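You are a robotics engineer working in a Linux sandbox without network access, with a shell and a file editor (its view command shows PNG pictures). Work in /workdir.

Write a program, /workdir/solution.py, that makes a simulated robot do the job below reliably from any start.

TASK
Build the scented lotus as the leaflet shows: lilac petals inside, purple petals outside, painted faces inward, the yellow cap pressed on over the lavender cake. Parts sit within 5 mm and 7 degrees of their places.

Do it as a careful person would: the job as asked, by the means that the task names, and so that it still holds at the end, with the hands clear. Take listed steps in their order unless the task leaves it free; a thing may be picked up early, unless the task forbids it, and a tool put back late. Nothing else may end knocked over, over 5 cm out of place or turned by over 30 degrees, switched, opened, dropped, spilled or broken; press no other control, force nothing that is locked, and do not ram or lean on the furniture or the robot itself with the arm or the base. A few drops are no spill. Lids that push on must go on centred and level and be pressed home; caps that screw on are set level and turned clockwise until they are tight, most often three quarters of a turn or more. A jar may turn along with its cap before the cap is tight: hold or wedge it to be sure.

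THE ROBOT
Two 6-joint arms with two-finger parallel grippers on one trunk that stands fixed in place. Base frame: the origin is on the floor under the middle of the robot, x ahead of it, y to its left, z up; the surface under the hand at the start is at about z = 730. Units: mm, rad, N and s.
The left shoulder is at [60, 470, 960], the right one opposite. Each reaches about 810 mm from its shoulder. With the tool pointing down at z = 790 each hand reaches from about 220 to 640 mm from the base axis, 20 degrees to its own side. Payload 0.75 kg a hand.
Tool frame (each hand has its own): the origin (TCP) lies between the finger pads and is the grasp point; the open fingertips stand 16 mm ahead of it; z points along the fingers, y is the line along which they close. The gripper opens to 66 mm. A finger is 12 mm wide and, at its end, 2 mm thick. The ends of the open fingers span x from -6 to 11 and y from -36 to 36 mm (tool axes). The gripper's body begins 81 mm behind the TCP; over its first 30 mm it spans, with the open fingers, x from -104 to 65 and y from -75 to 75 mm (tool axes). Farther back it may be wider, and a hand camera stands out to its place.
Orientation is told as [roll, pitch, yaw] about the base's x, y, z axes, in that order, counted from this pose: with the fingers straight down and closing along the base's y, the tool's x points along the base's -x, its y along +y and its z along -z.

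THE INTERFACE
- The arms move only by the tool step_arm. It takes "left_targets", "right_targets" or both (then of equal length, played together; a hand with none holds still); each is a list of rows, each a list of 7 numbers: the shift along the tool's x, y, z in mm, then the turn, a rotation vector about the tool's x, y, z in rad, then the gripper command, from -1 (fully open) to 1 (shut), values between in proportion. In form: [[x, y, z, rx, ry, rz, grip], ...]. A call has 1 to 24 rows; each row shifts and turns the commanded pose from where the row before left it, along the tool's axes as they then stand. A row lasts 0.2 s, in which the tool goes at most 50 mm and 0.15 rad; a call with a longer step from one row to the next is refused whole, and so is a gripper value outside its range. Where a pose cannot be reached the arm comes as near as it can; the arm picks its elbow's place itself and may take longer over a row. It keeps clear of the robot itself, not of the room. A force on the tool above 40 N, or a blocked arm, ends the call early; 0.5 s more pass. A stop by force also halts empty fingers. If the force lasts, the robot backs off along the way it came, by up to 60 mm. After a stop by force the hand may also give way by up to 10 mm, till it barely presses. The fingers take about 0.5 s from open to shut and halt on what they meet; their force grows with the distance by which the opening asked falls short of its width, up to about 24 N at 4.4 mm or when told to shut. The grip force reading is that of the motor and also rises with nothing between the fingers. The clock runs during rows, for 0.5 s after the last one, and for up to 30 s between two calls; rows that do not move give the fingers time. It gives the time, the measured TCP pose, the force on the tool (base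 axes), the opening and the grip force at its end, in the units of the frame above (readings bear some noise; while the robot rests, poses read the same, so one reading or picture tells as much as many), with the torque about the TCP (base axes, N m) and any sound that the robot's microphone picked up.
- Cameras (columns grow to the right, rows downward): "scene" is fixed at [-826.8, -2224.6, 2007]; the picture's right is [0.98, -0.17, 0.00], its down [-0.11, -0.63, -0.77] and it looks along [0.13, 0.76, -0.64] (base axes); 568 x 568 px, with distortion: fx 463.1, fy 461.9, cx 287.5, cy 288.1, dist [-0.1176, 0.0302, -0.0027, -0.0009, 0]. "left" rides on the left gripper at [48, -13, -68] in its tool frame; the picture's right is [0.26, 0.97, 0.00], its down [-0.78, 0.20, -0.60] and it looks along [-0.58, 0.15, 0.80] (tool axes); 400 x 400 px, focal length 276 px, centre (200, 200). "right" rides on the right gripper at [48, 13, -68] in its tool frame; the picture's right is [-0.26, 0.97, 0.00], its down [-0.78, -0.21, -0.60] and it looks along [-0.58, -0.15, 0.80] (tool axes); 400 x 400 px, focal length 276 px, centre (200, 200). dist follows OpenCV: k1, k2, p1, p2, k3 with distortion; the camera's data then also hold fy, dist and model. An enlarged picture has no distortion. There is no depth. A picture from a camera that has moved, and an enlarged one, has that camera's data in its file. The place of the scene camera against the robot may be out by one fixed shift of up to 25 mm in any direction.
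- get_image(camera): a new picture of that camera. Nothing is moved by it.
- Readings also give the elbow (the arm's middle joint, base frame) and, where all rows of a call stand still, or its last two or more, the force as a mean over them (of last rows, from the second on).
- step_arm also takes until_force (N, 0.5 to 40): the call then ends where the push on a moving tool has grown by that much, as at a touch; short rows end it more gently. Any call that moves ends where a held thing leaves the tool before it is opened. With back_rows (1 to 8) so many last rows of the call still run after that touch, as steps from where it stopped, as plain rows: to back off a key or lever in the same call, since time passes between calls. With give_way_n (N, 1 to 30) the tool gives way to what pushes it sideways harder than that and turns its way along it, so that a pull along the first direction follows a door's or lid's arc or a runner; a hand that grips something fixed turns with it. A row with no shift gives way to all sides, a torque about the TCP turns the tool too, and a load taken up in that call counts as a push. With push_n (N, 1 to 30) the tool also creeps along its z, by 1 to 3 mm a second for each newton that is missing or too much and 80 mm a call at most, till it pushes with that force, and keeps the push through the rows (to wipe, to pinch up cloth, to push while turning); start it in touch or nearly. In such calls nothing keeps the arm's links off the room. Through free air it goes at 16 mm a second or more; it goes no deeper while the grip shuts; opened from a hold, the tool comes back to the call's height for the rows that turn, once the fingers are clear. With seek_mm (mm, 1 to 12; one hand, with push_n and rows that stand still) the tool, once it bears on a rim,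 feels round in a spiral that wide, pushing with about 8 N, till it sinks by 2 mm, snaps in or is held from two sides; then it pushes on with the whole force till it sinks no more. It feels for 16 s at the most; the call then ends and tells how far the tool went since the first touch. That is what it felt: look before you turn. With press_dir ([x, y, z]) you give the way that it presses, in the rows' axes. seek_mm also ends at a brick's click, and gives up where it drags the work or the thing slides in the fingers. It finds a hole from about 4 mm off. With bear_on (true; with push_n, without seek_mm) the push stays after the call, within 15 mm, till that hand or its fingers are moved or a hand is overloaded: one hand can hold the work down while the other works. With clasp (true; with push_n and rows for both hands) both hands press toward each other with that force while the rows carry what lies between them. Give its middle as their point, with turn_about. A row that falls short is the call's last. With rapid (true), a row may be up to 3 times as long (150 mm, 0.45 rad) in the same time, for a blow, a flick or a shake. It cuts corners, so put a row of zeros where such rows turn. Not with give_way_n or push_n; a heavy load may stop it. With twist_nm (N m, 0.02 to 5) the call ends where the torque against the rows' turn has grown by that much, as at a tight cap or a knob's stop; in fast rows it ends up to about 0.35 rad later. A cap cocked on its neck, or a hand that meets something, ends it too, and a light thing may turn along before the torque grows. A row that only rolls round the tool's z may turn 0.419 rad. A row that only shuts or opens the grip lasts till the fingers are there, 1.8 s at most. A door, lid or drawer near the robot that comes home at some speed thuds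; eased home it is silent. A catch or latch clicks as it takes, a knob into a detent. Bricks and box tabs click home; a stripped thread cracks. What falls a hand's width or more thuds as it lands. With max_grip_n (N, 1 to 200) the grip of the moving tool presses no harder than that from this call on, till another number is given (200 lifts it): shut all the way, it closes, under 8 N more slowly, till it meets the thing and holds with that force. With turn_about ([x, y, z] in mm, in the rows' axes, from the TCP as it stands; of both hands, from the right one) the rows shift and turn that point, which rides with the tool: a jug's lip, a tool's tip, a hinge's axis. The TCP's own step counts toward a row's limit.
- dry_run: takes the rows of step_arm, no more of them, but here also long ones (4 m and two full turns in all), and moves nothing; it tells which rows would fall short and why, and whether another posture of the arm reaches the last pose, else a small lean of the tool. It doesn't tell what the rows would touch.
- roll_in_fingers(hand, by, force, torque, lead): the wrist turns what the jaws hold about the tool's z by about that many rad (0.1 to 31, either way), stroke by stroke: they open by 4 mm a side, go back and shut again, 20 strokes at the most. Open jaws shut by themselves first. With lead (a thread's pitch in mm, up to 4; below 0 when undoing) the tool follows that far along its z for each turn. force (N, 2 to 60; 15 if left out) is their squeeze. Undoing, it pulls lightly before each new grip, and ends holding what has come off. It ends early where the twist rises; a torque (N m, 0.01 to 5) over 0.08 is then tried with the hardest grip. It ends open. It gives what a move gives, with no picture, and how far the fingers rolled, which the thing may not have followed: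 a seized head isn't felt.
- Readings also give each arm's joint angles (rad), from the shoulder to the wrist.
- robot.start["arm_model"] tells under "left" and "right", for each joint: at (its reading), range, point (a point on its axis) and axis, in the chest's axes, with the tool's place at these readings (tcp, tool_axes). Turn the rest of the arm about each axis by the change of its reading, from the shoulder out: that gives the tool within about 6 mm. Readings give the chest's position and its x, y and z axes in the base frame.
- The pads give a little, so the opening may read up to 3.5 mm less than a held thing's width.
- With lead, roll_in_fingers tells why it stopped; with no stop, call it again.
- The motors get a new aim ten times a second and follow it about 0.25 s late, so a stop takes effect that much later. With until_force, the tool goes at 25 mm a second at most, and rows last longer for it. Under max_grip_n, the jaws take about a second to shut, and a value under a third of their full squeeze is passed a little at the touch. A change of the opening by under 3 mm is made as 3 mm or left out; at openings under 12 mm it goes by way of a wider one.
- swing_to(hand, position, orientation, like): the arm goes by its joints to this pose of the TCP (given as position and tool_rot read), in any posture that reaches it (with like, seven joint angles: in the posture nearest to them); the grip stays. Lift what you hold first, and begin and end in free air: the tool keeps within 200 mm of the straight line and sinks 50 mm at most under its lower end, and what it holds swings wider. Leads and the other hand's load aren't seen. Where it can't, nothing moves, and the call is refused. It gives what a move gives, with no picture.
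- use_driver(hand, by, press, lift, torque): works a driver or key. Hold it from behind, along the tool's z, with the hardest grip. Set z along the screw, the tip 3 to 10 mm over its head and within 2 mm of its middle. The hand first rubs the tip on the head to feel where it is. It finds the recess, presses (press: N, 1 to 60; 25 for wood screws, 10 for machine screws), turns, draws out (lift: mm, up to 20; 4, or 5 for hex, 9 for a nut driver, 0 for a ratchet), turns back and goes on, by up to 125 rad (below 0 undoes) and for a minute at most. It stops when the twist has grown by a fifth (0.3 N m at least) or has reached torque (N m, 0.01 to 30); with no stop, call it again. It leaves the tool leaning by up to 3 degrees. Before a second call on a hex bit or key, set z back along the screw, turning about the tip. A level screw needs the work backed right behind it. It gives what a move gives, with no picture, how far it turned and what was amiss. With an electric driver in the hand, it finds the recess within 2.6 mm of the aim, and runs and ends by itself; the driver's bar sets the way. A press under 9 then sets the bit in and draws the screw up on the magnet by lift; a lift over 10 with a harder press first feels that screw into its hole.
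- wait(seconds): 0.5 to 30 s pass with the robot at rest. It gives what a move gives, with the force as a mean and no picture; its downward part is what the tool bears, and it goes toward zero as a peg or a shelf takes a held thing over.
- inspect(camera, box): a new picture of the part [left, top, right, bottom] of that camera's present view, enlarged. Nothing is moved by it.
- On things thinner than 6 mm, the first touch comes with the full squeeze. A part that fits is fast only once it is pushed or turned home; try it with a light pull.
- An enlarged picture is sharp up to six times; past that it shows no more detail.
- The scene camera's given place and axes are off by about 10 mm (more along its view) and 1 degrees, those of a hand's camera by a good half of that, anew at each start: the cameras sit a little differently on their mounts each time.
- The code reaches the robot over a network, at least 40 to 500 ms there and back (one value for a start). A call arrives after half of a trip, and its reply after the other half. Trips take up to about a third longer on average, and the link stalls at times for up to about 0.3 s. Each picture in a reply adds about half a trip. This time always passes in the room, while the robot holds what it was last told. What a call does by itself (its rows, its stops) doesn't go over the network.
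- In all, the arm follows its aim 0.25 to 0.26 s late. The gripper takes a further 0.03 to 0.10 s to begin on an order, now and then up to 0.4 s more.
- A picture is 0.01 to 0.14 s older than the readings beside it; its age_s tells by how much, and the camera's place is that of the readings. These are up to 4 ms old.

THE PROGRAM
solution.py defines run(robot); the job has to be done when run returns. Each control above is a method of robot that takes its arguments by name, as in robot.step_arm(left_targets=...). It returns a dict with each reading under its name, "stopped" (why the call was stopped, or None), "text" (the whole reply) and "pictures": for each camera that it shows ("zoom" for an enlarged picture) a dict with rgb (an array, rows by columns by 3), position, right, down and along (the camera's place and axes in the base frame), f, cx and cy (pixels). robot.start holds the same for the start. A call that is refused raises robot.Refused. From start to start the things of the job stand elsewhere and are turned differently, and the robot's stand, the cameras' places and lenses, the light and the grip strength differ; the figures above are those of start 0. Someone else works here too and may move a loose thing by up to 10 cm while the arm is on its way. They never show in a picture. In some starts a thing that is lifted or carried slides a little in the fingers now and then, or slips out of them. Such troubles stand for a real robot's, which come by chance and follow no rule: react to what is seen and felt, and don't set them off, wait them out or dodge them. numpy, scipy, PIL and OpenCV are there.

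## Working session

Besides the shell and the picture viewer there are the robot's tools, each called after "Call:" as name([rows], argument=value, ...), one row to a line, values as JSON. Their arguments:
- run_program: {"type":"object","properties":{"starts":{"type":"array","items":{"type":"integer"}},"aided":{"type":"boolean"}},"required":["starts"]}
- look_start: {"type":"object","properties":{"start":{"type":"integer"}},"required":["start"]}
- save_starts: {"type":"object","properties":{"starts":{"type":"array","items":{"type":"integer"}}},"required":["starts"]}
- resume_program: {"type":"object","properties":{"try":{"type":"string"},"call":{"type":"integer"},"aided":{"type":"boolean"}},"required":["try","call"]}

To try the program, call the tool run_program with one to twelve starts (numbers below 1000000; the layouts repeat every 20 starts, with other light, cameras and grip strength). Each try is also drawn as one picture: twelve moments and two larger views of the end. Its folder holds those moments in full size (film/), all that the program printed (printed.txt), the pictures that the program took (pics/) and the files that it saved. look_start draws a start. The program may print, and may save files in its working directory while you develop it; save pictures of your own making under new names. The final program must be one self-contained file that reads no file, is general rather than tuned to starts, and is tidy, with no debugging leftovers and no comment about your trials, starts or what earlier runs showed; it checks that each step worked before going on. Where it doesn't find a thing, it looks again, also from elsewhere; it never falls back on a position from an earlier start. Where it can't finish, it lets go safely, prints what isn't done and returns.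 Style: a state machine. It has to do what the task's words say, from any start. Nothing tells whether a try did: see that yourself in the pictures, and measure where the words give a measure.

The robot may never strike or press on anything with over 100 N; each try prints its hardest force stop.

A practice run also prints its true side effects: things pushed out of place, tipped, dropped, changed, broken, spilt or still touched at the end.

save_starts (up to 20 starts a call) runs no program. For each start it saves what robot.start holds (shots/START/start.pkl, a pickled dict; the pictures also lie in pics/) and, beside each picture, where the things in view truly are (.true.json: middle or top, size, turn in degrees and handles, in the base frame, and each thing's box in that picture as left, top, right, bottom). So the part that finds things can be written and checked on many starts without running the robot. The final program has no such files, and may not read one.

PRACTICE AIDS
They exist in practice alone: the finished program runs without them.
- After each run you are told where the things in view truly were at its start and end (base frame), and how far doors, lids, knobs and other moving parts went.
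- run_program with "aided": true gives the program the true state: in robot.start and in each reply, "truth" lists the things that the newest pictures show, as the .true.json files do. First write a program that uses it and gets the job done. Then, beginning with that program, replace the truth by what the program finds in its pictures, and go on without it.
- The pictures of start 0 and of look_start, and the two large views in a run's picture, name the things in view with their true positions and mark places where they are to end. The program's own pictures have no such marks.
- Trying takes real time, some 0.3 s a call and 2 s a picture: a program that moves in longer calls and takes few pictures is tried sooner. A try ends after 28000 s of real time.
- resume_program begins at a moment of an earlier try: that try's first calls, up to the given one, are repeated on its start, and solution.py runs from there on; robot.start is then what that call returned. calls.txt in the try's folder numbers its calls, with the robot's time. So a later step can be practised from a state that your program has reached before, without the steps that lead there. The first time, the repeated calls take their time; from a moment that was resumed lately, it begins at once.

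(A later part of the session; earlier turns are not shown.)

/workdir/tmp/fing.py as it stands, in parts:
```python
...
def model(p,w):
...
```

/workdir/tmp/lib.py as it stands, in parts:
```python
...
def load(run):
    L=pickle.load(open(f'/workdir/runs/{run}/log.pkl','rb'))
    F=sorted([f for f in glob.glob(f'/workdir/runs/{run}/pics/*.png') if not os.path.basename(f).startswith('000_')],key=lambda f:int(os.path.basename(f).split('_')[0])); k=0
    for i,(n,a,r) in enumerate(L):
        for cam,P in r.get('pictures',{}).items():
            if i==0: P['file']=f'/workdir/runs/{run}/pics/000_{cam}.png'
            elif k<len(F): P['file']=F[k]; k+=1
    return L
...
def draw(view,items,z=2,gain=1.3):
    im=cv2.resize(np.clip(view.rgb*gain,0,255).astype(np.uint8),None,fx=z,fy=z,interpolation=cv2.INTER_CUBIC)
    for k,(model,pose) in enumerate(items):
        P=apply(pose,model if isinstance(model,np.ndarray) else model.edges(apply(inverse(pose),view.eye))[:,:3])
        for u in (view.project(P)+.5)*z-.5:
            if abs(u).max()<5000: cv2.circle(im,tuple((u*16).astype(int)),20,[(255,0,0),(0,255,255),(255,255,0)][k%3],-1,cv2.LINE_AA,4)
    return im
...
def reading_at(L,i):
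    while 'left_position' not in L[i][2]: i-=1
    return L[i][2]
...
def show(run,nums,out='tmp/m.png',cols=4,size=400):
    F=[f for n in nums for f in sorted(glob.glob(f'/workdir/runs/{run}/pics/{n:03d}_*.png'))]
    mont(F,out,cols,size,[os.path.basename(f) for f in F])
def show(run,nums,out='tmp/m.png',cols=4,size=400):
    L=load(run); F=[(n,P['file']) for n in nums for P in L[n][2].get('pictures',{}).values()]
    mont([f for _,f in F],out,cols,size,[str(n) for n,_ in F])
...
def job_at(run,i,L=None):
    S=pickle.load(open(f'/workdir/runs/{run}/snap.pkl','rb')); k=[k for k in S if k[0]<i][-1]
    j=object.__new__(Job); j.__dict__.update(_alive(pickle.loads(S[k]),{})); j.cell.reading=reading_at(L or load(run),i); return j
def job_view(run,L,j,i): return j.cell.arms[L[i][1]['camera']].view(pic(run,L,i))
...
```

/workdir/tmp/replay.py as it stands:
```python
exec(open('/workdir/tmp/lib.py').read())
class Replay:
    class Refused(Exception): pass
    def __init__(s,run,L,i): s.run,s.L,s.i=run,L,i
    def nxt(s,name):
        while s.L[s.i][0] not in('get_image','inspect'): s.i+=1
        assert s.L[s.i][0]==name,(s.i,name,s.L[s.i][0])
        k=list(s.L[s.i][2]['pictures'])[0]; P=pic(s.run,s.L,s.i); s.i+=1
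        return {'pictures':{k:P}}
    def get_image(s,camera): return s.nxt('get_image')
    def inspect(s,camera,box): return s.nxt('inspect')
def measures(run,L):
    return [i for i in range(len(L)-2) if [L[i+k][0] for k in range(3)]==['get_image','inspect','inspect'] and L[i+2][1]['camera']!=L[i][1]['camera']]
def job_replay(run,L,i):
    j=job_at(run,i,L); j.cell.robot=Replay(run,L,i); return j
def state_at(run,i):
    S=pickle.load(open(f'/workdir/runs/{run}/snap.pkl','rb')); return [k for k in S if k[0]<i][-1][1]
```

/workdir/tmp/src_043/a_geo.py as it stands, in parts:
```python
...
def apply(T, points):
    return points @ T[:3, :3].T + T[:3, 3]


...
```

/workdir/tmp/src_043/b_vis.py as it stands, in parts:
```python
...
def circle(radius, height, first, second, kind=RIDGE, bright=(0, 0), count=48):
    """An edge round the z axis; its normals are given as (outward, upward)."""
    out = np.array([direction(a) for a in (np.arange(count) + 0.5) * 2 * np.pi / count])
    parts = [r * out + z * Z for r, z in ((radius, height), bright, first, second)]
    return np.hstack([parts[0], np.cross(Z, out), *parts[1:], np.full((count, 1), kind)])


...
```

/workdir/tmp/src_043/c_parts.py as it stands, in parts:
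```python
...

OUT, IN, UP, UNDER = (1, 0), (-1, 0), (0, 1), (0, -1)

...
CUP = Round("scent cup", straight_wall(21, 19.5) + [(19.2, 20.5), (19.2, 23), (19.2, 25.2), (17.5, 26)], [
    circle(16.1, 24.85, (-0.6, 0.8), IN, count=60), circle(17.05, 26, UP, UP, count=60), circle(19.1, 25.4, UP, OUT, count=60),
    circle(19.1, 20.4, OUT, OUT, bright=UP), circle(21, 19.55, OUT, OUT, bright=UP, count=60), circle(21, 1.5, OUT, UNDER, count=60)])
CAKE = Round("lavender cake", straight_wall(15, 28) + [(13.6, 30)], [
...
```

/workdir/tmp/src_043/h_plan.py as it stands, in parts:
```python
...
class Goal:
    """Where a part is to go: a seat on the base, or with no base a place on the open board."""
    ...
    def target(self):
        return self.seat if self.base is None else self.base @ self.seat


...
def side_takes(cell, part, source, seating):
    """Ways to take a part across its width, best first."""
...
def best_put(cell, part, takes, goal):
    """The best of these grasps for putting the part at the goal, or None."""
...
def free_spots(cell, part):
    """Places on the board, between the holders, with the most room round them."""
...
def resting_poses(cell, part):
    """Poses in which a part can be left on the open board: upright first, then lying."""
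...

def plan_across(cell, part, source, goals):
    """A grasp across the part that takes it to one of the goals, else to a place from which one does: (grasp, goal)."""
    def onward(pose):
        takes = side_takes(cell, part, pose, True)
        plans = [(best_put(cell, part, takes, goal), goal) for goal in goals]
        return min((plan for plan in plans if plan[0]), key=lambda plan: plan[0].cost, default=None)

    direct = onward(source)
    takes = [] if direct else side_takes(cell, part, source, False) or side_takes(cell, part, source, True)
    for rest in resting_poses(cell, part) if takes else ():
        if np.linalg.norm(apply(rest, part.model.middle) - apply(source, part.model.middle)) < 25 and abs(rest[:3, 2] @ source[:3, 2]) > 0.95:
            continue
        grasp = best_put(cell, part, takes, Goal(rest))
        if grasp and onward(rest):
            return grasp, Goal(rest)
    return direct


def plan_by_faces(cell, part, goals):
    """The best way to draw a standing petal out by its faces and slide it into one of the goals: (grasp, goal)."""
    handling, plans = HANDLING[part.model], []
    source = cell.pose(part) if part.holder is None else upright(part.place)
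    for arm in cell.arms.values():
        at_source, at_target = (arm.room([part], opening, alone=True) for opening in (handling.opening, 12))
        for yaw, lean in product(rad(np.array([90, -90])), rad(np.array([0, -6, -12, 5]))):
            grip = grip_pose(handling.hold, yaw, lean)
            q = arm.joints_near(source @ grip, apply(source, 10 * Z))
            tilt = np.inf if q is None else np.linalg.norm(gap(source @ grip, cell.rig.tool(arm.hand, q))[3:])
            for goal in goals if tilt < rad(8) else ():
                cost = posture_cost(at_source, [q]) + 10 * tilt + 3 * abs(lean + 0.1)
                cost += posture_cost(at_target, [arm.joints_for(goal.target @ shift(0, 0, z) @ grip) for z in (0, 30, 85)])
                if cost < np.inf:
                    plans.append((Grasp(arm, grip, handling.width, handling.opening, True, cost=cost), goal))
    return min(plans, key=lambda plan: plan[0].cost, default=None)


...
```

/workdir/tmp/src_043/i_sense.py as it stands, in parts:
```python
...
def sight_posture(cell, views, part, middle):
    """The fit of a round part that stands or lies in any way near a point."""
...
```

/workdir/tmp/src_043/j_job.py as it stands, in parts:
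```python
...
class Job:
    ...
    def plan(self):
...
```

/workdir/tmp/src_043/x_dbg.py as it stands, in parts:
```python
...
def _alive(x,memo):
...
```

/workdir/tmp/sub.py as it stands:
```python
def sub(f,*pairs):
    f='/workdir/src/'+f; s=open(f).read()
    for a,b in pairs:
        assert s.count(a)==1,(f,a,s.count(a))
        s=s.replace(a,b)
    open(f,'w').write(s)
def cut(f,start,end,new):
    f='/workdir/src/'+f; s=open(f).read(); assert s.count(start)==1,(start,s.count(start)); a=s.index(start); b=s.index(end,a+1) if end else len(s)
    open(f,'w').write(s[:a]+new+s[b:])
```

```bash
cd /workdir && cat tmp/p6.py; echo ------; cat tmp/p5.py; echo -----; cat tmp/drop.py tmp/stop3.py tmp/res.py; cat runs/042_start199/trace.txt | cut -c1-260 | head -60
```

```text
exec(open('/workdir/tmp/p5.py').read().split('for run in')[0])
j=job_state('036_start186','plan',CUP.name); c=j.cell; part=j.part
for az in range(0,360,90):
    pose=c.base@SEATS[CUP]@shift(0,0,5); src=about(pose[:3,3],rad(12)*direction(rad(az+20)))@pose; part.place=src
    print(az,src[:3,2],[(g.arm.hand,round(g.cost,1),round(np.degrees(np.arccos(-g.grip[2,2])))) for g in side_takes(c,part,src,True)])
    for arm in c.arms.values():
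        close,ample=surroundings(c,part,src); room=arm.room(close,46.5,alone=True); res=[]
        for grip in side_grips(CUP,True):
            for spin in symmetries(CUP):
                tool=src@spin@grip; Q=[arm.joints_for(t) for t in (tool,lifted(tool,32),tool@shift(0,0,-45))]
                if all(q is not None for q in Q): res.append(min(room(q) for q in Q))
        print('  ',arm.hand,len(res),np.sort(res)[::-1][:4].round(1))
------
exec(open('/workdir/tmp/replay.py').read())
import time
def job_state(run,state,name):
    S=pickle.load(open(f'/workdir/runs/{run}/snap.pkl','rb')); L=load(run)
    for k in S:
        if k[1]==state:
            j=object.__new__(Job); j.__dict__.update(_alive(pickle.loads(S[k]),{})); j.cell.reading=reading_at(L,k[0])
            if j.part.model.name==name: return j
for run in sys.argv[1:]:
    for model,rise,tilts in ((CUP,1,(0,)),(CUP,5,(12,)),(CUP,9,(25,))):
        j=job_state(run,'plan',model.name); c=j.cell; res=[]; t=time.time()
        for tilt in tilts:
            for az in range(0,360,90):
                pose=c.base@SEATS[model]@shift(0,0,rise); pose=about(pose[:3,3],rad(tilt)*direction(rad(az+20)))@pose
                j.part.place=pose; p=plan_across(c,j.part,pose,[Goal(SEATS[model],c.base)])
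                res.append('--' if not p else f"{p[0].arm.hand[0]}{p[0].cost:.0f}{'' if p[1].base is not None else '*'}")
        print(run,model.name,*res,f'{time.time()-t:.0f}s')
-----
_carry=Job.carry
def carry(self):
    rng=np.random.default_rng(int(abs(self.cell.robot.start['left_position'][0]*1000+self.cell.robot.start['right_position'][1]*77)))
    model=[CUP,CUP,CUP,CUP,CAKE,CAP][rng.integers(6)]; f=rng.uniform(0.1,1.0)
    if self.part.model is model and not G.get('dropped'):
        G['dropped']=True; arm=self.arm=self.grasp.arm; self.rest(arm.other)
        path=arm.route(arm.joints_for(self.hover())); arm.follow(path[:max(2,int(f*len(path)))])
        log('DROP',model.name,f,(arm.pose@self.held)[:3,3]); print('DROP',model.name,round(f,2),(arm.pose@self.held)[:3,3].round())
        arm.set_opening(arm.opening+7); arm.shut(20); arm.anchor()
        raise Setback('dropped on purpose')
    return _carry(self)
Job.carry=carry
_choose=Job.choose
def choose(self):
    return self.stop if len(self.cell.built())>=3 and self.held is None else _choose(self)
Job.choose=choose
def stop(self):
    for a in self.cell.arms.values(): self.rest(a)
    self.cell.robot.get_image(camera='scene')
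Job.stop=stop
import sys,pickle,zlib,base64,subprocess
run,n,state=sys.argv[1],int(sys.argv[2]),sys.argv[3]
S=pickle.load(open(f'/workdir/runs/{run}/snap.pkl','rb'))
subprocess.run(['/workdir/build.sh',*[open(f).read() for f in sys.argv[4:]]])
open('/workdir/solution.py','a').write(f"RESUME=({state!r},{base64.b64encode(zlib.compress(S[n,state]))!r})\n")
0 == look_near scent cup t=138
9 found scent cup (0.66 [519.6 170.6 780. ]) (0.49 [648.9 110.7 759.7]) (0.49 [642.1  51.1 778.7]) (0.42 [642.6 184.5 754.3])
9 parts (sce [520. 171. 767.] 0) (lav [282. 154. 741.] 0) (yel [ 560. -192.  741.] 0) (lil [367. 292. 744.] -1) (lil [549. 402. 745.] 3) (lil [428. 330. 745.] 2) (lil [307. 255. 743.] 1) (lil [486. 365. 745.] 0) (pur [ 365. -233.  744.] 2) (pur [ 544. -341.  7
9 == choose scent cup t=155
9 == examine scent cup t=155
17 posture (0.61 0.58 465 [ 0.5 -0.1 -0.8]) (0.59 0.58 468 [ 0.4  0.4 -0.8]) (0.59 0.59 520 [ 0.7  0.4 -0.6]) (0.59 0.59 520 [ 0.8  0.  -0.6]) (0.58 0.58 479 [ 0.   0.5 -0.8]) (0.58 0.59 464 [ 0.2  0.2 -1. ])
17 examined [521.3 174.4 759.6] [ 0.5 -0.1 -0.8] [518.1 172.8 759.3]
17 == plan scent cup t=171
17 == make_room scent cup t=171
17 SETBACK no arm can get at the scent cup
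17 == recover scent cup t=171
18 == choose scent cup t=196
18 == look_near scent cup t=196
26 found scent cup (0.44 [521.  172.8 781. ]) (0.42 [645.3 189.2 753.4]) (0.41 [643.8 109.9 773.8]) (0.36 [643.7  60.9 781. ])
26 parts (lav [282. 154. 741.] 0) (yel [ 560. -192.  741.] 0) (lil [367. 292. 744.] -1) (lil [549. 402. 745.] 3) (lil [428. 330. 745.] 2) (lil [307. 255. 743.] 1) (lil [486. 365. 745.] 0) (pur [ 365. -233.  744.] 2) (pur [ 544. -341.  743.] 0) (pur [ 424. -268
26 == choose scent cup t=213
26 == survey scent cup t=213
55 found scent cup (0.59 [526.7 174.9 755.7]) (0.46 [649.6 -64.1 755.7]) (0.42 [647.3 187.  755.7]) (0.35 [646.9 -35.7 755.7])
55 parts (sce [527. 175. 743.] 0) (lav [282. 154. 741.] 0) (yel [ 560. -192.  741.] 0) (lil [367. 292. 744.] -1) (lil [549. 402. 745.] 3) (lil [428. 330. 745.] 2) (lil [307. 255. 743.] 1) (lil [486. 365. 745.] 0) (pur [ 365. -233.  744.] 2) (pur [ 544. -341.  
55 == choose scent cup t=268
55 == examine scent cup t=268
64 posture (0.65 0.39 486 [-0.  0. -1.]) (0.58 0.39 471 [ 0.4  0.5 -0.8]) (0.58 0.39 467 [ 0.   0.6 -0.8]) (0.58 0.40 468 [ 0.6 -0.2 -0.8]) (0.56 0.41 519 [ 0.7  0.4 -0.6]) (0.56 0.39 712 [-0.1  0.   1. ])
64 examined [522.3 172.9 751.4] [-0.  0. -1.] [517.1 174.7 757. ]
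64 == plan scent cup t=285
64 == make_room scent cup t=285
64 SETBACK no arm can get at the scent cup
64 == recover scent cup t=285
65 == choose scent cup t=305
65 == look_near scent cup t=305
73 found scent cup (0.29 [521.1 172.1 770.4]) (0.38 [646.7 191.5 755.9]) (0.38 [647.1 110.6 766.3]) (0.35 [644.4  60.8 781.4])
73 parts (lav [282. 154. 741.] 0) (yel [ 560. -192.  741.] 0) (lil [367. 292. 744.] -1) (lil [549. 402. 745.] 3) (lil [428. 330. 745.] 2) (lil [307. 255. 743.] 1) (lil [486. 365. 745.] 0) (pur [ 365. -233.  744.] 2) (pur [ 544. -341.  743.] 0) (pur [ 424. -268
73 == choose scent cup t=322
73 == survey scent cup t=322
92 found scent cup (0.34 [522.6 171.  755.7]) (0.37 [641.   28.1 755.7]) (0.37 [642.7 143.8 755.7]) (0.35 [643.7 -46.  755.7])
92 parts (sce [641.  28. 743.] 0) (lav [282. 154. 741.] 0) (yel [ 560. -192.  741.] 0) (lil [367. 292. 744.] -1) (lil [549. 402. 745.] 3) (lil [428. 330. 745.] 2) (lil [307. 255. 743.] 1) (lil [486. 365. 745.] 0) (pur [ 365. -233.  744.] 2) (pur [ 544. -341.  
92 == choose scent cup t=356
92 == examine scent cup t=356
102 posture (0.73 0.22 330 [ 0.   1.  -0.2]) (0.73 0.24 521 [-0.2  1.  -0.1]) (0.70 0.22 357 [ 0.1 -1.   0.1]) (0.69 0.25 435 [ 0.   0.9 -0.5]) (0.68 0.24 372 [ 0.2 -1.   0.2]) (0.67 0.25 404 [ 0.8  0.1 -0.6])
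102 examined [683.2  45.8 767.5] [ 0.   1.  -0.2] [689.6  44.2 770.9]
102 == plan scent cup t=375
102 == make_room scent cup t=375
102 SETBACK no arm can get at the scent cup
102 == recover scent cup t=375
104 == choose scent cup t=381
104 == look_near scent cup t=381
108 found scent cup (0.12 [520.1 172.1 756.3]) (0.43 [642.9 187.5 753.8]) (0.14 [531.4 163.4 779.1]) (0.36 [651.2  53.6 782.7])
108 parts (lav [282. 154. 741.] 0) (yel [ 560. -192.  741.] 0) (lil [367. 292. 744.] -1) (lil [549. 402. 745.] 3) (lil [428. 330. 745.] 2) (lil [307. 255. 743.] 1) (lil [486. 365. 745.] 0) (pur [ 365. -233.  744.] 2) (pur [ 544. -341.  743.] 0) (pur [ 424. -26
108 == choose scent cup t=389
108 == survey scent cup t=389
135 found scent cup (0.28 [526.5 175.  755.7]) (0.50 [650.  -37.9 755.7]) (0.45 [643.2 190.1 755.7]) (0.40 [649.5 -74.9 755.7])
135 parts (sce [650. -38. 743.] 0) (lav [282. 154. 741.] 0) (yel [ 560. -192.  741.] 0) (lil [367. 292. 744.] -1) (lil [549. 402. 745.] 3) (lil [428. 330. 745.] 2) (lil [307. 255. 743.] 1) (lil [486. 365. 745.] 0) (pur [ 365. -233.  744.] 2) (pur [ 544. -341. 
135 == choose scent cup t=432
135 == examine scent cup t=432
139 posture (0.51 0.22 179 [-0.4  0.9  0.1]) (0.50 0.27 262 [-0.1  1.  -0.3]) (0.50 0.28 261 [-0.1  1.  -0.2]) (0.49 0.21 170 [-0.3  0.9  0.2]) (0.48 0.28 260 [-0.3  0.9 -0.4]) (0.47 0.28 332 [-0.6  0.4  0.7])
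139 examined [672.2  -1.6 752.9] [-0.4  0.9  0. ] [678.5   4.1 755.7]
139 == plan scent cup t=439
139 == make_room scent cup t=439
139 SETBACK no arm can get at the scent cup
139 == recover scent cup t=439
141 == choose scent cup t=444
```

```bash
cd /workdir && cat tmp/replay.py; cat > tmp/u1.py <<'E'
exec(open('/workdir/tmp/replay.py').read())
run='042_start199'; L=load(run)
F=sorted(glob.glob(f'/workdir/runs/{run}/pics/*.png')); print([os.path.basename(f) for f in F][:50])
print([(i,L[i][0]) for i in range(0,66) if 'pictures' in L[i][2] and L[i][2]['pictures']])
E
python3 tmp/u1.py
```

```text
exec(open('/workdir/tmp/lib.py').read())
class Replay:
    class Refused(Exception): pass
    def __init__(s,run,L,i): s.run,s.L,s.i=run,L,i
    def nxt(s,name):
        while s.L[s.i][0] not in('get_image','inspect'): s.i+=1
        assert s.L[s.i][0]==name,(s.i,name,s.L[s.i][0])
        k=list(s.L[s.i][2]['pictures'])[0]; P=pic(s.run,s.L,s.i); s.i+=1
        return {'pictures':{k:P}}
    def get_image(s,camera): return s.nxt('get_image')
    def inspect(s,camera,box): return s.nxt('inspect')
def measures(run,L):
    return [i for i in range(len(L)-2) if [L[i+k][0] for k in range(3)]==['get_image','inspect','inspect'] and L[i+2][1]['camera']!=L[i][1]['camera']]
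def job_replay(run,L,i):
    j=job_at(run,i,L); j.cell.robot=Replay(run,L,i); return j
def state_at(run,i):
    S=pickle.load(open(f'/workdir/runs/{run}/snap.pkl','rb')); return [k for k in S if k[0]<i][-1][1]
['092_left.png', '096_left.png', '098_left.png', '103_left.png', '104_zoom.png', '107_left.png', '108_zoom.png', '113_left.png', '117_left.png', '119_left.png', '124_left.png', '126_left.png', '128_left.png', '131_left.png', '133_left.png', '135_left.png', '141_right.png', '143_right.png', '145_right.png', '148_right.png', '150_right.png', '152_right.png', '158_left.png', '159_zoom.png', '161_left.png', '162_zoom.png', '167_left.png', '170_left.png', '173_left.png', '176_left.png', '178_left.png', '180_left.png', '182_left.png', '187_right.png', '189_right.png', '191_right.png', '193_right.png', '199_left.png', '200_zoom.png', '203_left.png', '204_zoom.png', '211_left.png', '214_left.png', '216_left.png', '218_left.png', '221_left.png', '223_left.png', '225_left.png', '229_right.png', '231_right.png']
[(4, 'get_image'), (7, 'get_image'), (9, 'get_image'), (13, 'get_image'), (14, 'inspect'), (16, 'get_image'), (17, 'inspect'), (21, 'get_image'), (24, 'get_image'), (26, 'get_image'), (30, 'get_image'), (32, 'get_image'), (34, 'get_image'), (36, 'get_image'), (38, 'get_image'), (40, 'get_image'), (45, 'get_image'), (47, 'get_image'), (49, 'get_image'), (51, 'get_image'), (53, 'get_image'), (55, 'get_image'), (60, 'get_image'), (61, 'inspect'), (63, 'get_image'), (64, 'inspect')]
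```

```bash
cd /workdir && cat > tmp/u1.py <<'E'
exec(open('/workdir/tmp/replay.py').read())
run='042_start199'
show(run,[13,14,16,17,60,61,63,64])
E
python3 tmp/u1.py
```

```text
(no output)
```

View /workdir/tmp/m.png

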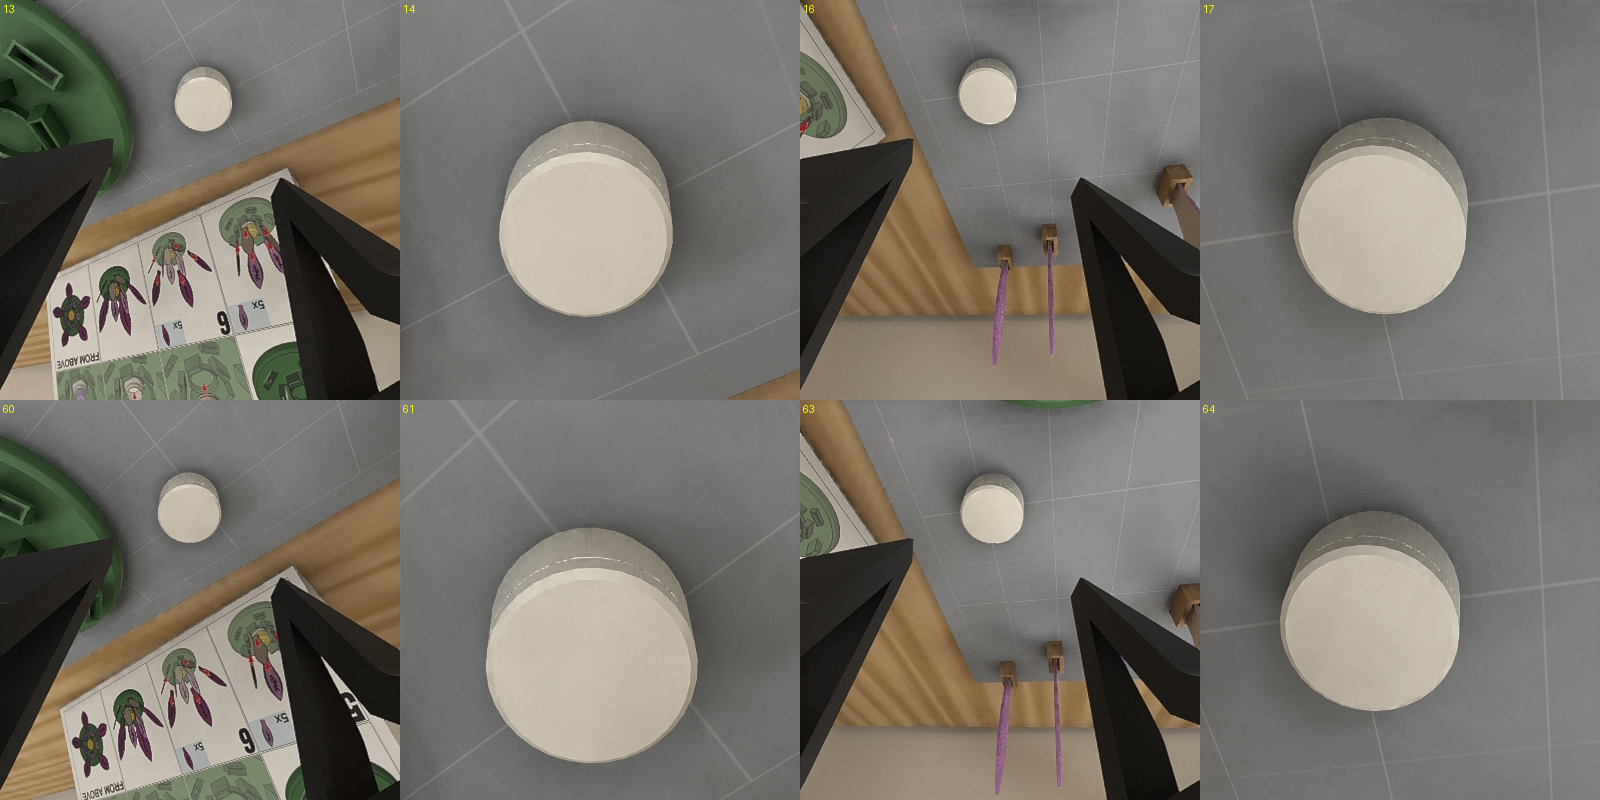

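```bash
cd /workdir && cat > tmp/u2.py <<'E'
exec(open('/workdir/tmp/replay.py').read())
import time
run='042_start199'; L=load(run)
S=pickle.load(open(f'/workdir/runs/{run}/snap.pkl','rb'))
VERB=True
for r in (None,19.3,19.6):
  if r: CUP.rims=np.vstack([R0,circle(r,0,UNDER,UNDER,count=60)])
  else: R0=CUP.rims
  for a,b,mid in ((14,17,[518.1,172.8,759.3]),(61,64,[517.1,174.7,757.])):
    j=job_at(run,a,L); vs=[]
    for i in (a,b):
        j.cell.reading=reading_at(L,i); vs.append(job_view(run,L,j,i))
    f=sight_posture(j.cell,vs,j.part,np.array(mid)); print(r,apply(f.pose,CUP.middle))
ims=[draw(v,[(CUP,f.pose)]) for v in vs]; cv2.imwrite('tmp/m.png',np.hstack(ims)[...,::-1])
E
python3 tmp/u2.py
```

```text
posture (0.61 0.58 464 [ 0.53 -0.13 -0.84]) (0.59 0.58 468 [ 0.36  0.39 -0.85]) (0.59 0.59 520 [ 0.71  0.41 -0.58]) (0.59 0.58 520 [ 0.82  0.02 -0.58]) (0.58 0.58 479 [ 0.04  0.54 -0.84]) (0.58 0.59 464 [ 0.17  0.18 -0.97])
None [521.28 174.45 759.62]
posture (0.64 0.40 486 [-0.    0.02 -1.  ]) (0.58 0.39 469 [ 0.37  0.47 -0.8 ]) (0.58 0.39 467 [ 0.03  0.59 -0.81]) (0.58 0.40 468 [ 0.56 -0.18 -0.81]) (0.56 0.41 519 [ 0.74  0.37 -0.56]) (0.56 0.39 712 [-0.13  0.03  0.99])
None [522.25 172.96 751.52]
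posture (0.69 0.58 603 [-0.03  0.   -1.  ]) (0.62 0.59 581 [ 0.01  0.26 -0.97]) (0.61 0.60 588 [ 0.28  0.09 -0.96]) (0.61 0.60 578 [ 0.24  0.19 -0.95]) (0.58 0.58 524 [ 0.2  -0.19 -0.96]) (0.57 0.58 706 [-0.08 -0.04  1.  ])
19.3 [521.18 172.91 752.62]
posture (0.66 0.40 609 [-0.02 -0.   -1.  ]) (0.57 0.40 565 [-0.    0.33 -0.94]) (0.56 0.39 712 [-0.13  0.03  0.99]) (0.56 0.39 713 [-0.09 -0.08  0.99]) (0.56 0.39 713 [-0.11  0.01  0.99]) (0.56 0.39 714 [-0.09 -0.05  0.99])
19.3 [522.01 172.78 752.4 ]
posture (0.69 0.58 607 [-0.03  0.   -1.  ]) (0.62 0.60 587 [ 0.26  0.08 -0.96]) (0.62 0.59 579 [ 0.    0.25 -0.97]) (0.62 0.60 581 [ 0.24  0.18 -0.95]) (0.58 0.58 546 [ 0.28 -0.36 -0.89]) (0.57 0.58 706 [-0.08 -0.04  1.  ])
19.6 [521.14 172.86 752.61]
posture (0.67 0.39 609 [-0.   -0.01 -1.  ]) (0.56 0.39 712 [-0.13  0.03  0.99]) (0.56 0.39 713 [-0.09 -0.08  0.99]) (0.56 0.40 564 [-0.01  0.34 -0.94]) (0.56 0.39 713 [-0.11  0.01  0.99]) (0.56 0.39 714 [-0.09 -0.05  0.99])
19.6 [522.01 172.77 752.23]
```

View /workdir/tmp/m.png

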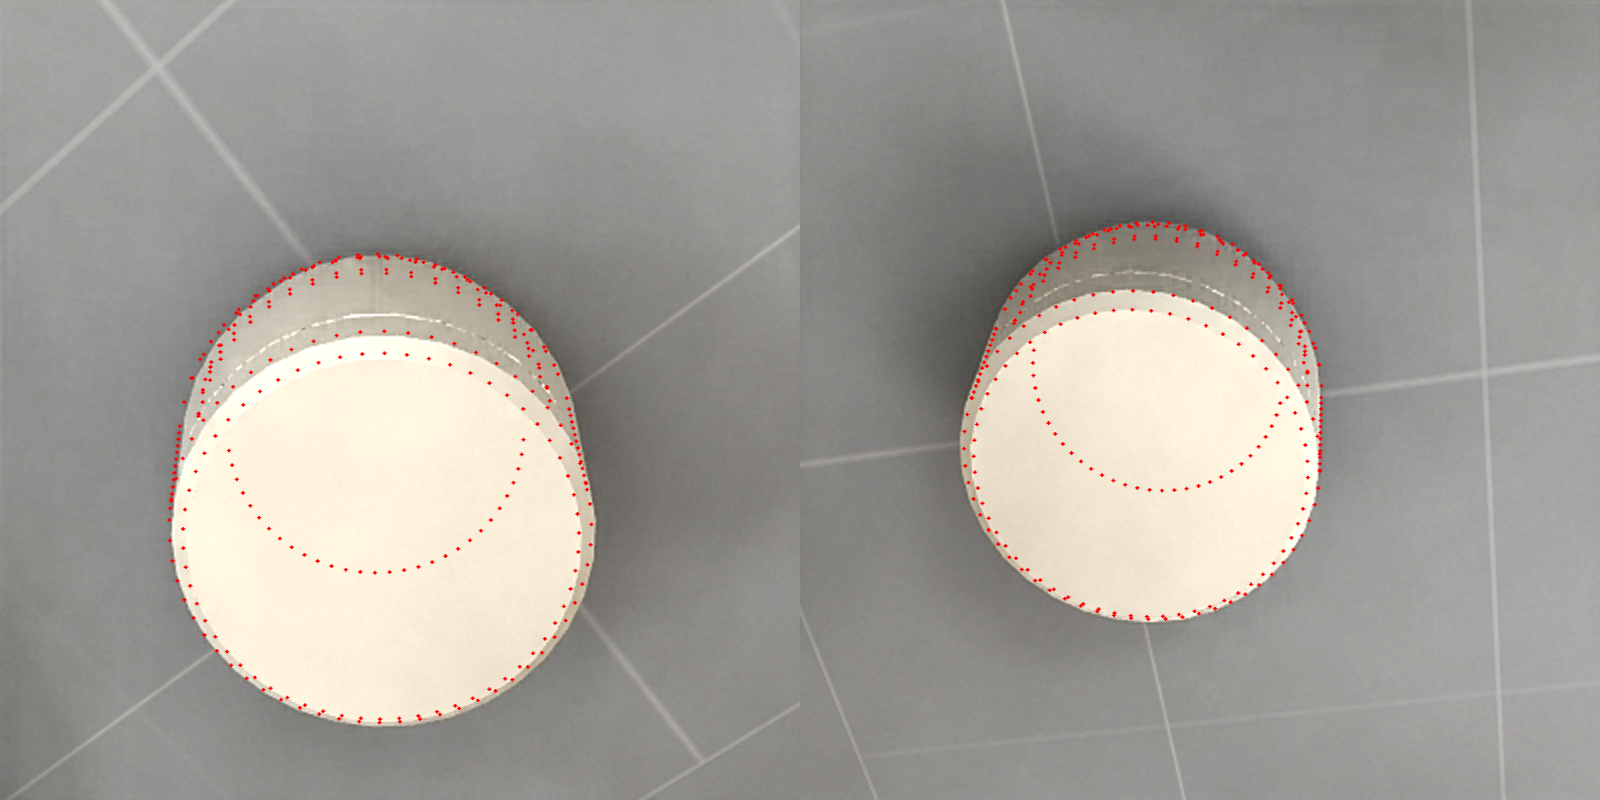

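```bash
cd /workdir && cat tmp/sub.py && python3 - <<'E'
import sys; sys.path.insert(0,'tmp')
from sub import sub
sub('src/c_parts.py',("""    circle(16.1, 24.85, (-0.6, 0.8), IN, count=60), circle(17.05, 26, UP, UP, count=60), circle(19.1, 25.4, UP, OUT, count=60),
    circle(19.1, 20.4, OUT, OUT, bright=UP), circle(21, 19.55, OUT, OUT, bright=UP, count=60), circle(21, 1.5, OUT, UNDER, count=60)])""",
"""    circle(16.1, 24.85, MOUTH, MOUTH, count=60), circle(17.05, 26, UP, UP, count=60), circle(19.1, 25.4, UP, OUT, count=60),
    circle(19.1, 20.4, OUT, OUT, bright=UP), circle(21, 19.55, OUT, OUT, bright=UP, count=60), circle(21, 1.5, OUT, UNDER, count=60),
    circle(19.4, 0, UNDER, UNDER, count=60)])"""),
("OUT, IN, UP, UNDER = (1, 0), (-1, 0), (0, 1), (0, -1)","OUT, IN, UP, UNDER, MOUTH = (1, 0), (-1, 0), (0, 1), (0, -1), (-0.6, 0.8)"))
E
cat > tmp/u3.py <<'E'
exec(open('/workdir/tmp/replay.py').read())
import time
run='042_start199'; L=load(run)
S=pickle.load(open(f'/workdir/runs/{run}/snap.pkl','rb'))
j=object.__new__(Job); j.__dict__.update(_alive(pickle.loads(S[64,'plan']),{})); j.cell.reading=reading_at(L,64); c=j.cell; part=j.part
def d(g): return (g.arm.hand,round(g.cost,1),round(np.degrees(np.arctan2(g.grip[0,2],-g.grip[2,2]))),g.opening)
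t=time.time(); takes=side_takes(c,part,part.place,False); print([d(g) for g in takes],time.time()-t)
print(free_spots(c,part))
for rest in resting_poses(c,part):
    t=time.time(); g=best_put(c,part,takes,Goal(rest)); t1=time.time()-t
    if g:
        t=time.time(); tk=side_takes(c,part,rest,True); p=best_put(c,part,tk,j.goal)
        print(rest[:3,3].round(),rest[:3,2].round(1),d(g),[d(x) for x in tk],p and d(p),round(t1,1),round(time.time()-t,1))
    else: print(rest[:3,3].round(),rest[:3,2].round(1),None)
E
python3 tmp/u3.py
```

```text
def sub(f,*pairs):
    f='/workdir/src/'+f; s=open(f).read()
    for a,b in pairs:
        assert s.count(a)==1,(f,a,s.count(a))
        s=s.replace(a,b)
    open(f,'w').write(s)
def cut(f,start,end,new):
    f='/workdir/src/'+f; s=open(f).read(); assert s.count(start)==1,(start,s.count(start)); a=s.index(start); b=s.index(end,a+1) if end else len(s)
    open(f,'w').write(s[:a]+new+s[b:])
[('left', np.float64(2.1), -144, 60), ('left', np.float64(2.1), 144, 60), ('left', np.float64(2.5), -136, 60), ('left', np.float64(3.6), -144, 50.0), ('left', np.float64(3.6), 144, 50.0), ('left', np.float64(4.0), -136, 50.0), ('left', np.float64(4.3), -128, 60), ('left', np.float64(5.8), -128, 50.0)] 2.0771400928497314
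[[ 503.98  230.12  740.69]
 [ 303.98  -69.88  740.69]
 [ 443.98 -149.88  740.69]
 [ 383.98  190.12  740.69]
 [ 363.98 -109.88  740.69]
 [ 543.98  290.12  740.69]]
[504. 230. 741.] [0. 0. 1.] None
[304. -70. 741.] [0. 0. 1.] None
[ 444. -150.  741.] [0. 0. 1.] None
[384. 190. 741.] [0. 0. 1.] None
[ 364. -110.  741.] [0. 0. 1.] None
[544. 290. 741.] [0. 0. 1.] None
[491. 230. 762.] [1. 0. 0.] ('left', np.float64(8.8), -128, 60) [] None 0.3 0.0
[495. 221. 762.] [0.7 0.7 0. ] ('left', np.float64(5.3), 144, 60) [('left', np.float64(1.4), -52, 60), ('left', np.float64(2.9), -52, 50.0)] None 0.4 0.4
[504. 217. 762.] [0. 1. 0.] None
[513. 221. 762.] [-0.7  0.7  0. ] None
[517. 230. 762.] [-1.  0.  0.] None
[513. 239. 762.] [-0.7 -0.7  0. ] ('left', np.float64(7.8), -128, 60) [('left', np.float64(1.0), -52, 60), ('left', np.float64(1.8), -44, 60), ('left', np.float64(2.0), 52, 60), ('left', np.float64(2.5), -52, 50.0), ('left', np.float64(3.2), -36, 60), ('left', np.float64(3.3), -44, 50.0), ('left', np.float64(3.5), 52, 50.0), ('left', np.float64(4.7), -36, 50.0)] None 0.2 1.2
[504. 243. 762.] [-0. -1.  0.] None
[495. 239. 762.] [ 0.7 -0.7  0. ] None
[291. -70. 762.] [1. 0. 0.] ('left', np.float64(5.1), 144, 60) [('right', np.float64(1.0), -52, 60), ('right', np.float64(2.1), -44, 60), ('right', np.float64(2.5), -52, 50.0), ('right', np.float64(3.5), -44, 50.0), ('right', np.float64(4.7), 52, 60), ('right', np.float64(6.2), 52, 50.0)] None 0.2 0.6
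[295. -79. 762.] [0.7 0.7 0. ] None
[304. -83. 762.] [0. 1. 0.] None
[313. -79. 762.] [-0.7  0.7  0. ] None
[317. -70. 762.] [-1.  0.  0.] None
[313. -61. 762.] [-0.7 -0.7  0. ] None
[304. -57. 762.] [-0. -1.  0.] ('left', np.float64(5.5), 144, 60) [] None 0.2 0.4
[295. -61. 762.] [ 0.7 -0.7  0. ] ('left', np.float64(5.6), 144, 60) [('right', np.float64(2.4), 52, 60), ('right', np.float64(2.5), -52, 60), ('right', np.float64(3.5), -44, 60), ('right', np.float64(3.9), 52, 50.0), ('right', np.float64(4.0), -52, 50.0), ('right', np.float64(4.4), -36, 60), ('right', np.float64(4.7), -44, 50.0), ('right', np.float64(5.6), -36, 50.0)] None 0.2 1.0
[ 431. -150.  762.] [1. 0. 0.] None
[ 435. -159.  762.] [0.7 0.7 0. ] None
[ 444. -163.  762.] [0. 1. 0.] None
[ 453. -159.  762.] [-0.7  0.7  0. ] None
[ 457. -150.  762.] [-1.  0.  0.] None
[ 453. -141.  762.] [-0.7 -0.7  0. ] None
[ 444. -137.  762.] [-0. -1.  0.] None
[ 435. -141.  762.] [ 0.7 -0.7  0. ] None
[371. 190. 762.] [1. 0. 0.] ('left', np.float64(8.9), -128, 60) [('left', np.float64(1.1), -52, 60), ('left', np.float64(1.1), 52, 60), ('left', np.float64(2.1), -44, 60), ('left', np.float64(2.4), 52, 50.0), ('left', np.float64(2.5), -52, 50.0), ('left', np.float64(3.4), -44, 50.0), ('left', np.float64(4.5), 44, 60), ('left', np.float64(6.0), 44, 50.0)] None 0.3 0.9
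[375. 181. 762.] [0.7 0.7 0. ] ('left', np.float64(5.0), 144, 60) [('left', np.float64(2.4), -52, 60), ('left', np.float64(3.2), 52, 60), ('left', np.float64(3.5), -44, 60), ('left', np.float64(3.9), -52, 50.0), ('left', np.float64(4.4), 52, 50.0), ('left', np.float64(4.7), -44, 50.0), ('left', np.float64(4.8), -36, 60), ('left', np.float64(6.3), -36, 50.0)] None 0.3 1.3
[384. 177. 762.] [0. 1. 0.] None
[393. 181. 762.] [-0.7  0.7  0. ] None
[397. 190. 762.] [-1.  0.  0.] ('left', np.float64(5.2), -128, 60) [('left', np.float64(5.4), 52, 60), ('left', np.float64(6.3), 52, 50.0)] None 0.1 0.6
[393. 199. 762.] [-0.7 -0.7  0. ] ('left', np.float64(7.0), -128, 60) [('left', np.float64(1.0), 52, 60), ('left', np.float64(1.1), -52, 60), ('left', np.float64(1.4), -44, 60), ('left', np.float64(2.5), 52, 50.0), ('left', np.float64(2.6), -52, 50.0), ('left', np.float64(2.8), -36, 60), ('left', np.float64(2.9), -44, 50.0), ('left', np.float64(3.2), 44, 60), ('left', np.float64(4.3), -36, 50.0), ('left', np.float64(4.7), 44, 50.0)] None 0.4 1.4
[384. 203. 762.] [-0. -1.  0.] None
[375. 199. 762.] [ 0.7 -0.7  0. ] None
[ 351. -110.  762.] [1. 0. 0.] ('left', np.float64(6.4), 144, 60) [('right', np.float64(1.7), -52, 60), ('right', np.float64(2.0), 52, 60), ('right', np.float64(3.1), 52, 50.0), ('right', np.float64(3.1), -52, 50.0), ('right', np.float64(3.8), -44, 60), ('right', np.float64(5.0), -44, 50.0)] None 0.1 0.5
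[ 355. -119.  762.] [0.7 0.7 0. ] None
[ 364. -123.  762.] [0. 1. 0.] None
[ 373. -119.  762.] [-0.7  0.7  0. ] None
[ 377. -110.  762.] [-1.  0.  0.] None
[ 373. -101.  762.] [-0.7 -0.7  0. ] None
[364. -97. 762.] [-0. -1.  0.] ('left', np.float64(6.3), 144, 60) [] None 0.3 0.5
[ 355. -101.  762.] [ 0.7 -0.7  0. ] ('left', np.float64(5.8), -128, 60) [('right', np.float64(2.6), -52, 60), ('right', np.float64(2.6), 52, 60), ('right', np.float64(3.5), -44, 60), ('right', np.float64(4.1), -52, 50.0), ('right', np.float64(4.1), 52, 50.0), ('right', np.float64(4.5), -36, 60), ('right', np.float64(4.7), -44, 50.0), ('right', np.float64(5.6), -36, 50.0)] None 0.3 1.0
[531. 290. 762.] [1. 0. 0.] None
[535. 281. 762.] [0.7 0.7 0. ] ('left', np.float64(5.0), 144, 60) [] None 0.4 0.1
[544. 277. 762.] [0. 1. 0.] ('left', np.float64(5.8), -128, 60) [] None 0.1 0.5
[553. 281. 762.] [-0.7  0.7  0. ] None
[557. 290. 762.] [-1.  0.  0.] None
[553. 299. 762.] [-0.7 -0.7  0. ] None
[544. 303. 762.] [-0. -1.  0.] None
[535. 299. 762.] [ 0.7 -0.7  0. ] NoneTraceback (most recent call last):
  File "<stdin>", line 3, in <module>
  File "/workdir/tmp/sub.py", line 2, in sub
    f='/workdir/src/'+f; s=open(f).read()
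                           ~~~~^^^
FileNotFoundError: [Errno 2] No such file or directory: '/workdir/src/src/c_parts.py'
```

```bash
cd /workdir && python3 - <<'E'
import sys; sys.path.insert(0,'tmp')
from sub import sub,cut
sub('c_parts.py',("""    circle(16.1, 24.85, (-0.6, 0.8), IN, count=60), circle(17.05, 26, UP, UP, count=60), circle(19.1, 25.4, UP, OUT, count=60),
    circle(19.1, 20.4, OUT, OUT, bright=UP), circle(21, 19.55, OUT, OUT, bright=UP, count=60), circle(21, 1.5, OUT, UNDER, count=60)])""",
"""    circle(16.1, 24.85, MOUTH, MOUTH, count=60), circle(17.05, 26, UP, UP, count=60), circle(19.1, 25.4, UP, OUT, count=60),
    circle(19.1, 20.4, OUT, OUT, bright=UP), circle(21, 19.55, OUT, OUT, bright=UP, count=60), circle(21, 1.5, OUT, UNDER, count=60),
    circle(19.4, 0, UNDER, UNDER, count=60)])"""),
("OUT, IN, UP, UNDER = (1, 0), (-1, 0), (0, 1), (0, -1)","OUT, IN, UP, UNDER, MOUTH = (1, 0), (-1, 0), (0, 1), (0, -1), (-0.6, 0.8)"))
cut('h_plan.py','def plan_across(','def plan_by_faces(','''def plan_across(cell, part, source, goals, stops=2):
    """A grasp across the part that takes it to one of the goals, else to the first of a few stops on the way there: (grasp, goal)."""
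    takes, middle, detours = side_takes(cell, part, source, True), part.model.middle, []
    plans = [(best_put(cell, part, takes, goal), goal) for goal in goals]
    direct = min((plan for plan in plans if plan[0]), key=lambda plan: plan[0].cost, default=None)
    if direct or not stops:
        return direct
    takes = side_takes(cell, part, source, False) or takes
    for rest in resting_poses(cell, part) if takes else ():
        unchanged = np.linalg.norm(apply(rest, middle) - apply(source, middle)) < 25 and rest[:3, 2] @ source[:3, 2] > 0.95
        grasp = None if unchanged else best_put(cell, part, takes, Goal(rest))
        if grasp and plan_across(cell, part, rest, goals, 0):
            return grasp, Goal(rest)
        detours += [(grasp, Goal(rest))] * (grasp is not None and stops > 1)
    detours.sort(key=lambda plan: plan[0].cost)
    return next((plan for plan in detours[:6] if plan_across(cell, part, plan[1].target, goals, stops - 1)), None)


''')
E
cat > tmp/u3.py <<'E'
exec(open('/workdir/tmp/replay.py').read())
import time
run='042_start199'; L=load(run)
S=pickle.load(open(f'/workdir/runs/{run}/snap.pkl','rb'))
j=object.__new__(Job); j.__dict__.update(_alive(pickle.loads(S[64,'plan']),{})); j.cell.reading=reading_at(L,64); c=j.cell; part=j.part
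def d(g): return (g.arm.hand,round(g.cost,1),round(np.degrees(np.arctan2(g.grip[0,2],-g.grip[2,2]))),g.opening)
for k in range(4):
    t=time.time(); p=plan_across(c,part,part.place,[j.goal]); print(p and (d(p[0]),p[1].target[:3,3],p[1].target[:3,2]),time.time()-t)
    if not p or p[1].base is not None: break
    part.place=p[1].target
E
python3 tmp/u3.py; python3 tmp/u2.py | head -4;  python3 tmp/res.py 041_start199 68 look_near tmp/stop3.py
```

```text
(('left', np.float64(5.0), 144, 60), array([374.78, 180.93, 761.69]), array([0.71, 0.71, 0.  ])) 28.949005603790283
(('left', np.float64(6.9), 52, 60), array([503.98, 230.12, 740.69]), array([0., 0., 1.])) 10.17321515083313
(('left', np.float64(1.2), -10, 60), array([463.98,  30.12, 764.69]), array([0., 0., 1.])) 5.730834245681763
posture (0.76 0.58 548 [-0.03  0.   -1.  ]) (0.68 0.59 476 [ 0.02  0.35 -0.94]) (0.68 0.60 529 [ 0.33  0.05 -0.94]) (0.66 0.60 501 [ 0.29  0.24 -0.93]) (0.62 0.58 513 [ 0.37 -0.41 -0.83]) (0.62 0.59 581 [ 0.71  0.42 -0.56])
None [521.17 172.87 752.59]
posture (0.74 0.40 548 [-0.02 -0.   -1.  ]) (0.62 0.40 511 [ 0.01  0.53 -0.85]) (0.60 0.40 503 [ 0.36 -0.44 -0.82]) (0.59 0.41 518 [ 0.55 -0.19 -0.82]) (0.59 0.40 544 [-0.11  0.43 -0.9 ]) (0.59 0.40 544 [ 0.19 -0.45 -0.88])
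None [521.99 172.77 752.4 ]
2465 solution.py
```

Call:
resume_program(try="041_start199", call=68)

```text
start 199: the program ran to its end; ended at 481 s after 162 calls; force stops 0; side effects: none; picture: runs/044_start199/film.png
truly, at the start (base frame, mm): scent cup middle [517.0, 263.0, 752.0], turned -179.0 degrees; lavender cake middle [280.0, 154.0, 754.0], turned 70.0 degrees; lilac petal middle [308.0, 255.0, 810.0], turned -90.0 degrees; lilac petal middle [368.0, 292.0, 810.0], turned -90.0 degrees; lilac petal middle [428.0, 329.0, 810.0], turned -90.0 degrees; lilac petal middle [488.0, 366.0, 810.0], turned -90.0 degrees; lilac petal middle [548.0, 403.0, 810.0], turned -90.0 degrees; purple petal middle [301.0, -195.0, 825.0], turned -90.0 degrees; purple petal middle [361.0, -232.0, 825.0], turned -90.0 degrees; purple petal middle [421.0, -269.0, 825.0], turned -90.0 degrees; purple petal middle [481.0, -306.0, 825.0], turned -90.0 degrees; purple petal middle [541.0, -343.0, 825.0], turned -90.0 degrees; flower heart cap middle [563.0, -192.0, 754.0], turned -102.0 degrees; lotus base middle [465.0, 30.0, 764.0], turned -90.0 degrees; grey craft board middle [430.0, 30.0, 744.0], turned -90.0 degrees; scented lotus leaflet middle [747.0, 10.0, 863.0], turned -84.0 degrees
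truly, at the end (base frame, mm): scent cup middle [466.0, 31.0, 776.0], turned -81.0 degrees; lavender cake middle [467.0, 31.0, 784.0], turned -1.0 degrees; lilac petal middle [308.0, 255.0, 810.0], turned -90.0 degrees; lilac petal middle [368.0, 292.0, 810.0], turned -90.0 degrees; lilac petal middle [428.0, 329.0, 810.0], turned -90.0 degrees; lilac petal middle [488.0, 366.0, 810.0], turned -90.0 degrees; lilac petal middle [548.0, 403.0, 810.0], turned -90.0 degrees; purple petal middle [298.0, -195.0, 825.0], turned -90.0 degrees; purple petal middle [358.0, -232.0, 825.0], turned -90.0 degrees; purple petal middle [418.0, -269.0, 825.0], turned -90.0 degrees; purple petal middle [478.0, -306.0, 825.0], turned -90.0 degrees; purple petal middle [538.0, -343.0, 825.0], turned -90.0 degrees; flower heart cap middle [466.0, 31.0, 798.0], turned -110.0 degrees
last: 159 == stop yellow cap t=474 built 3
```

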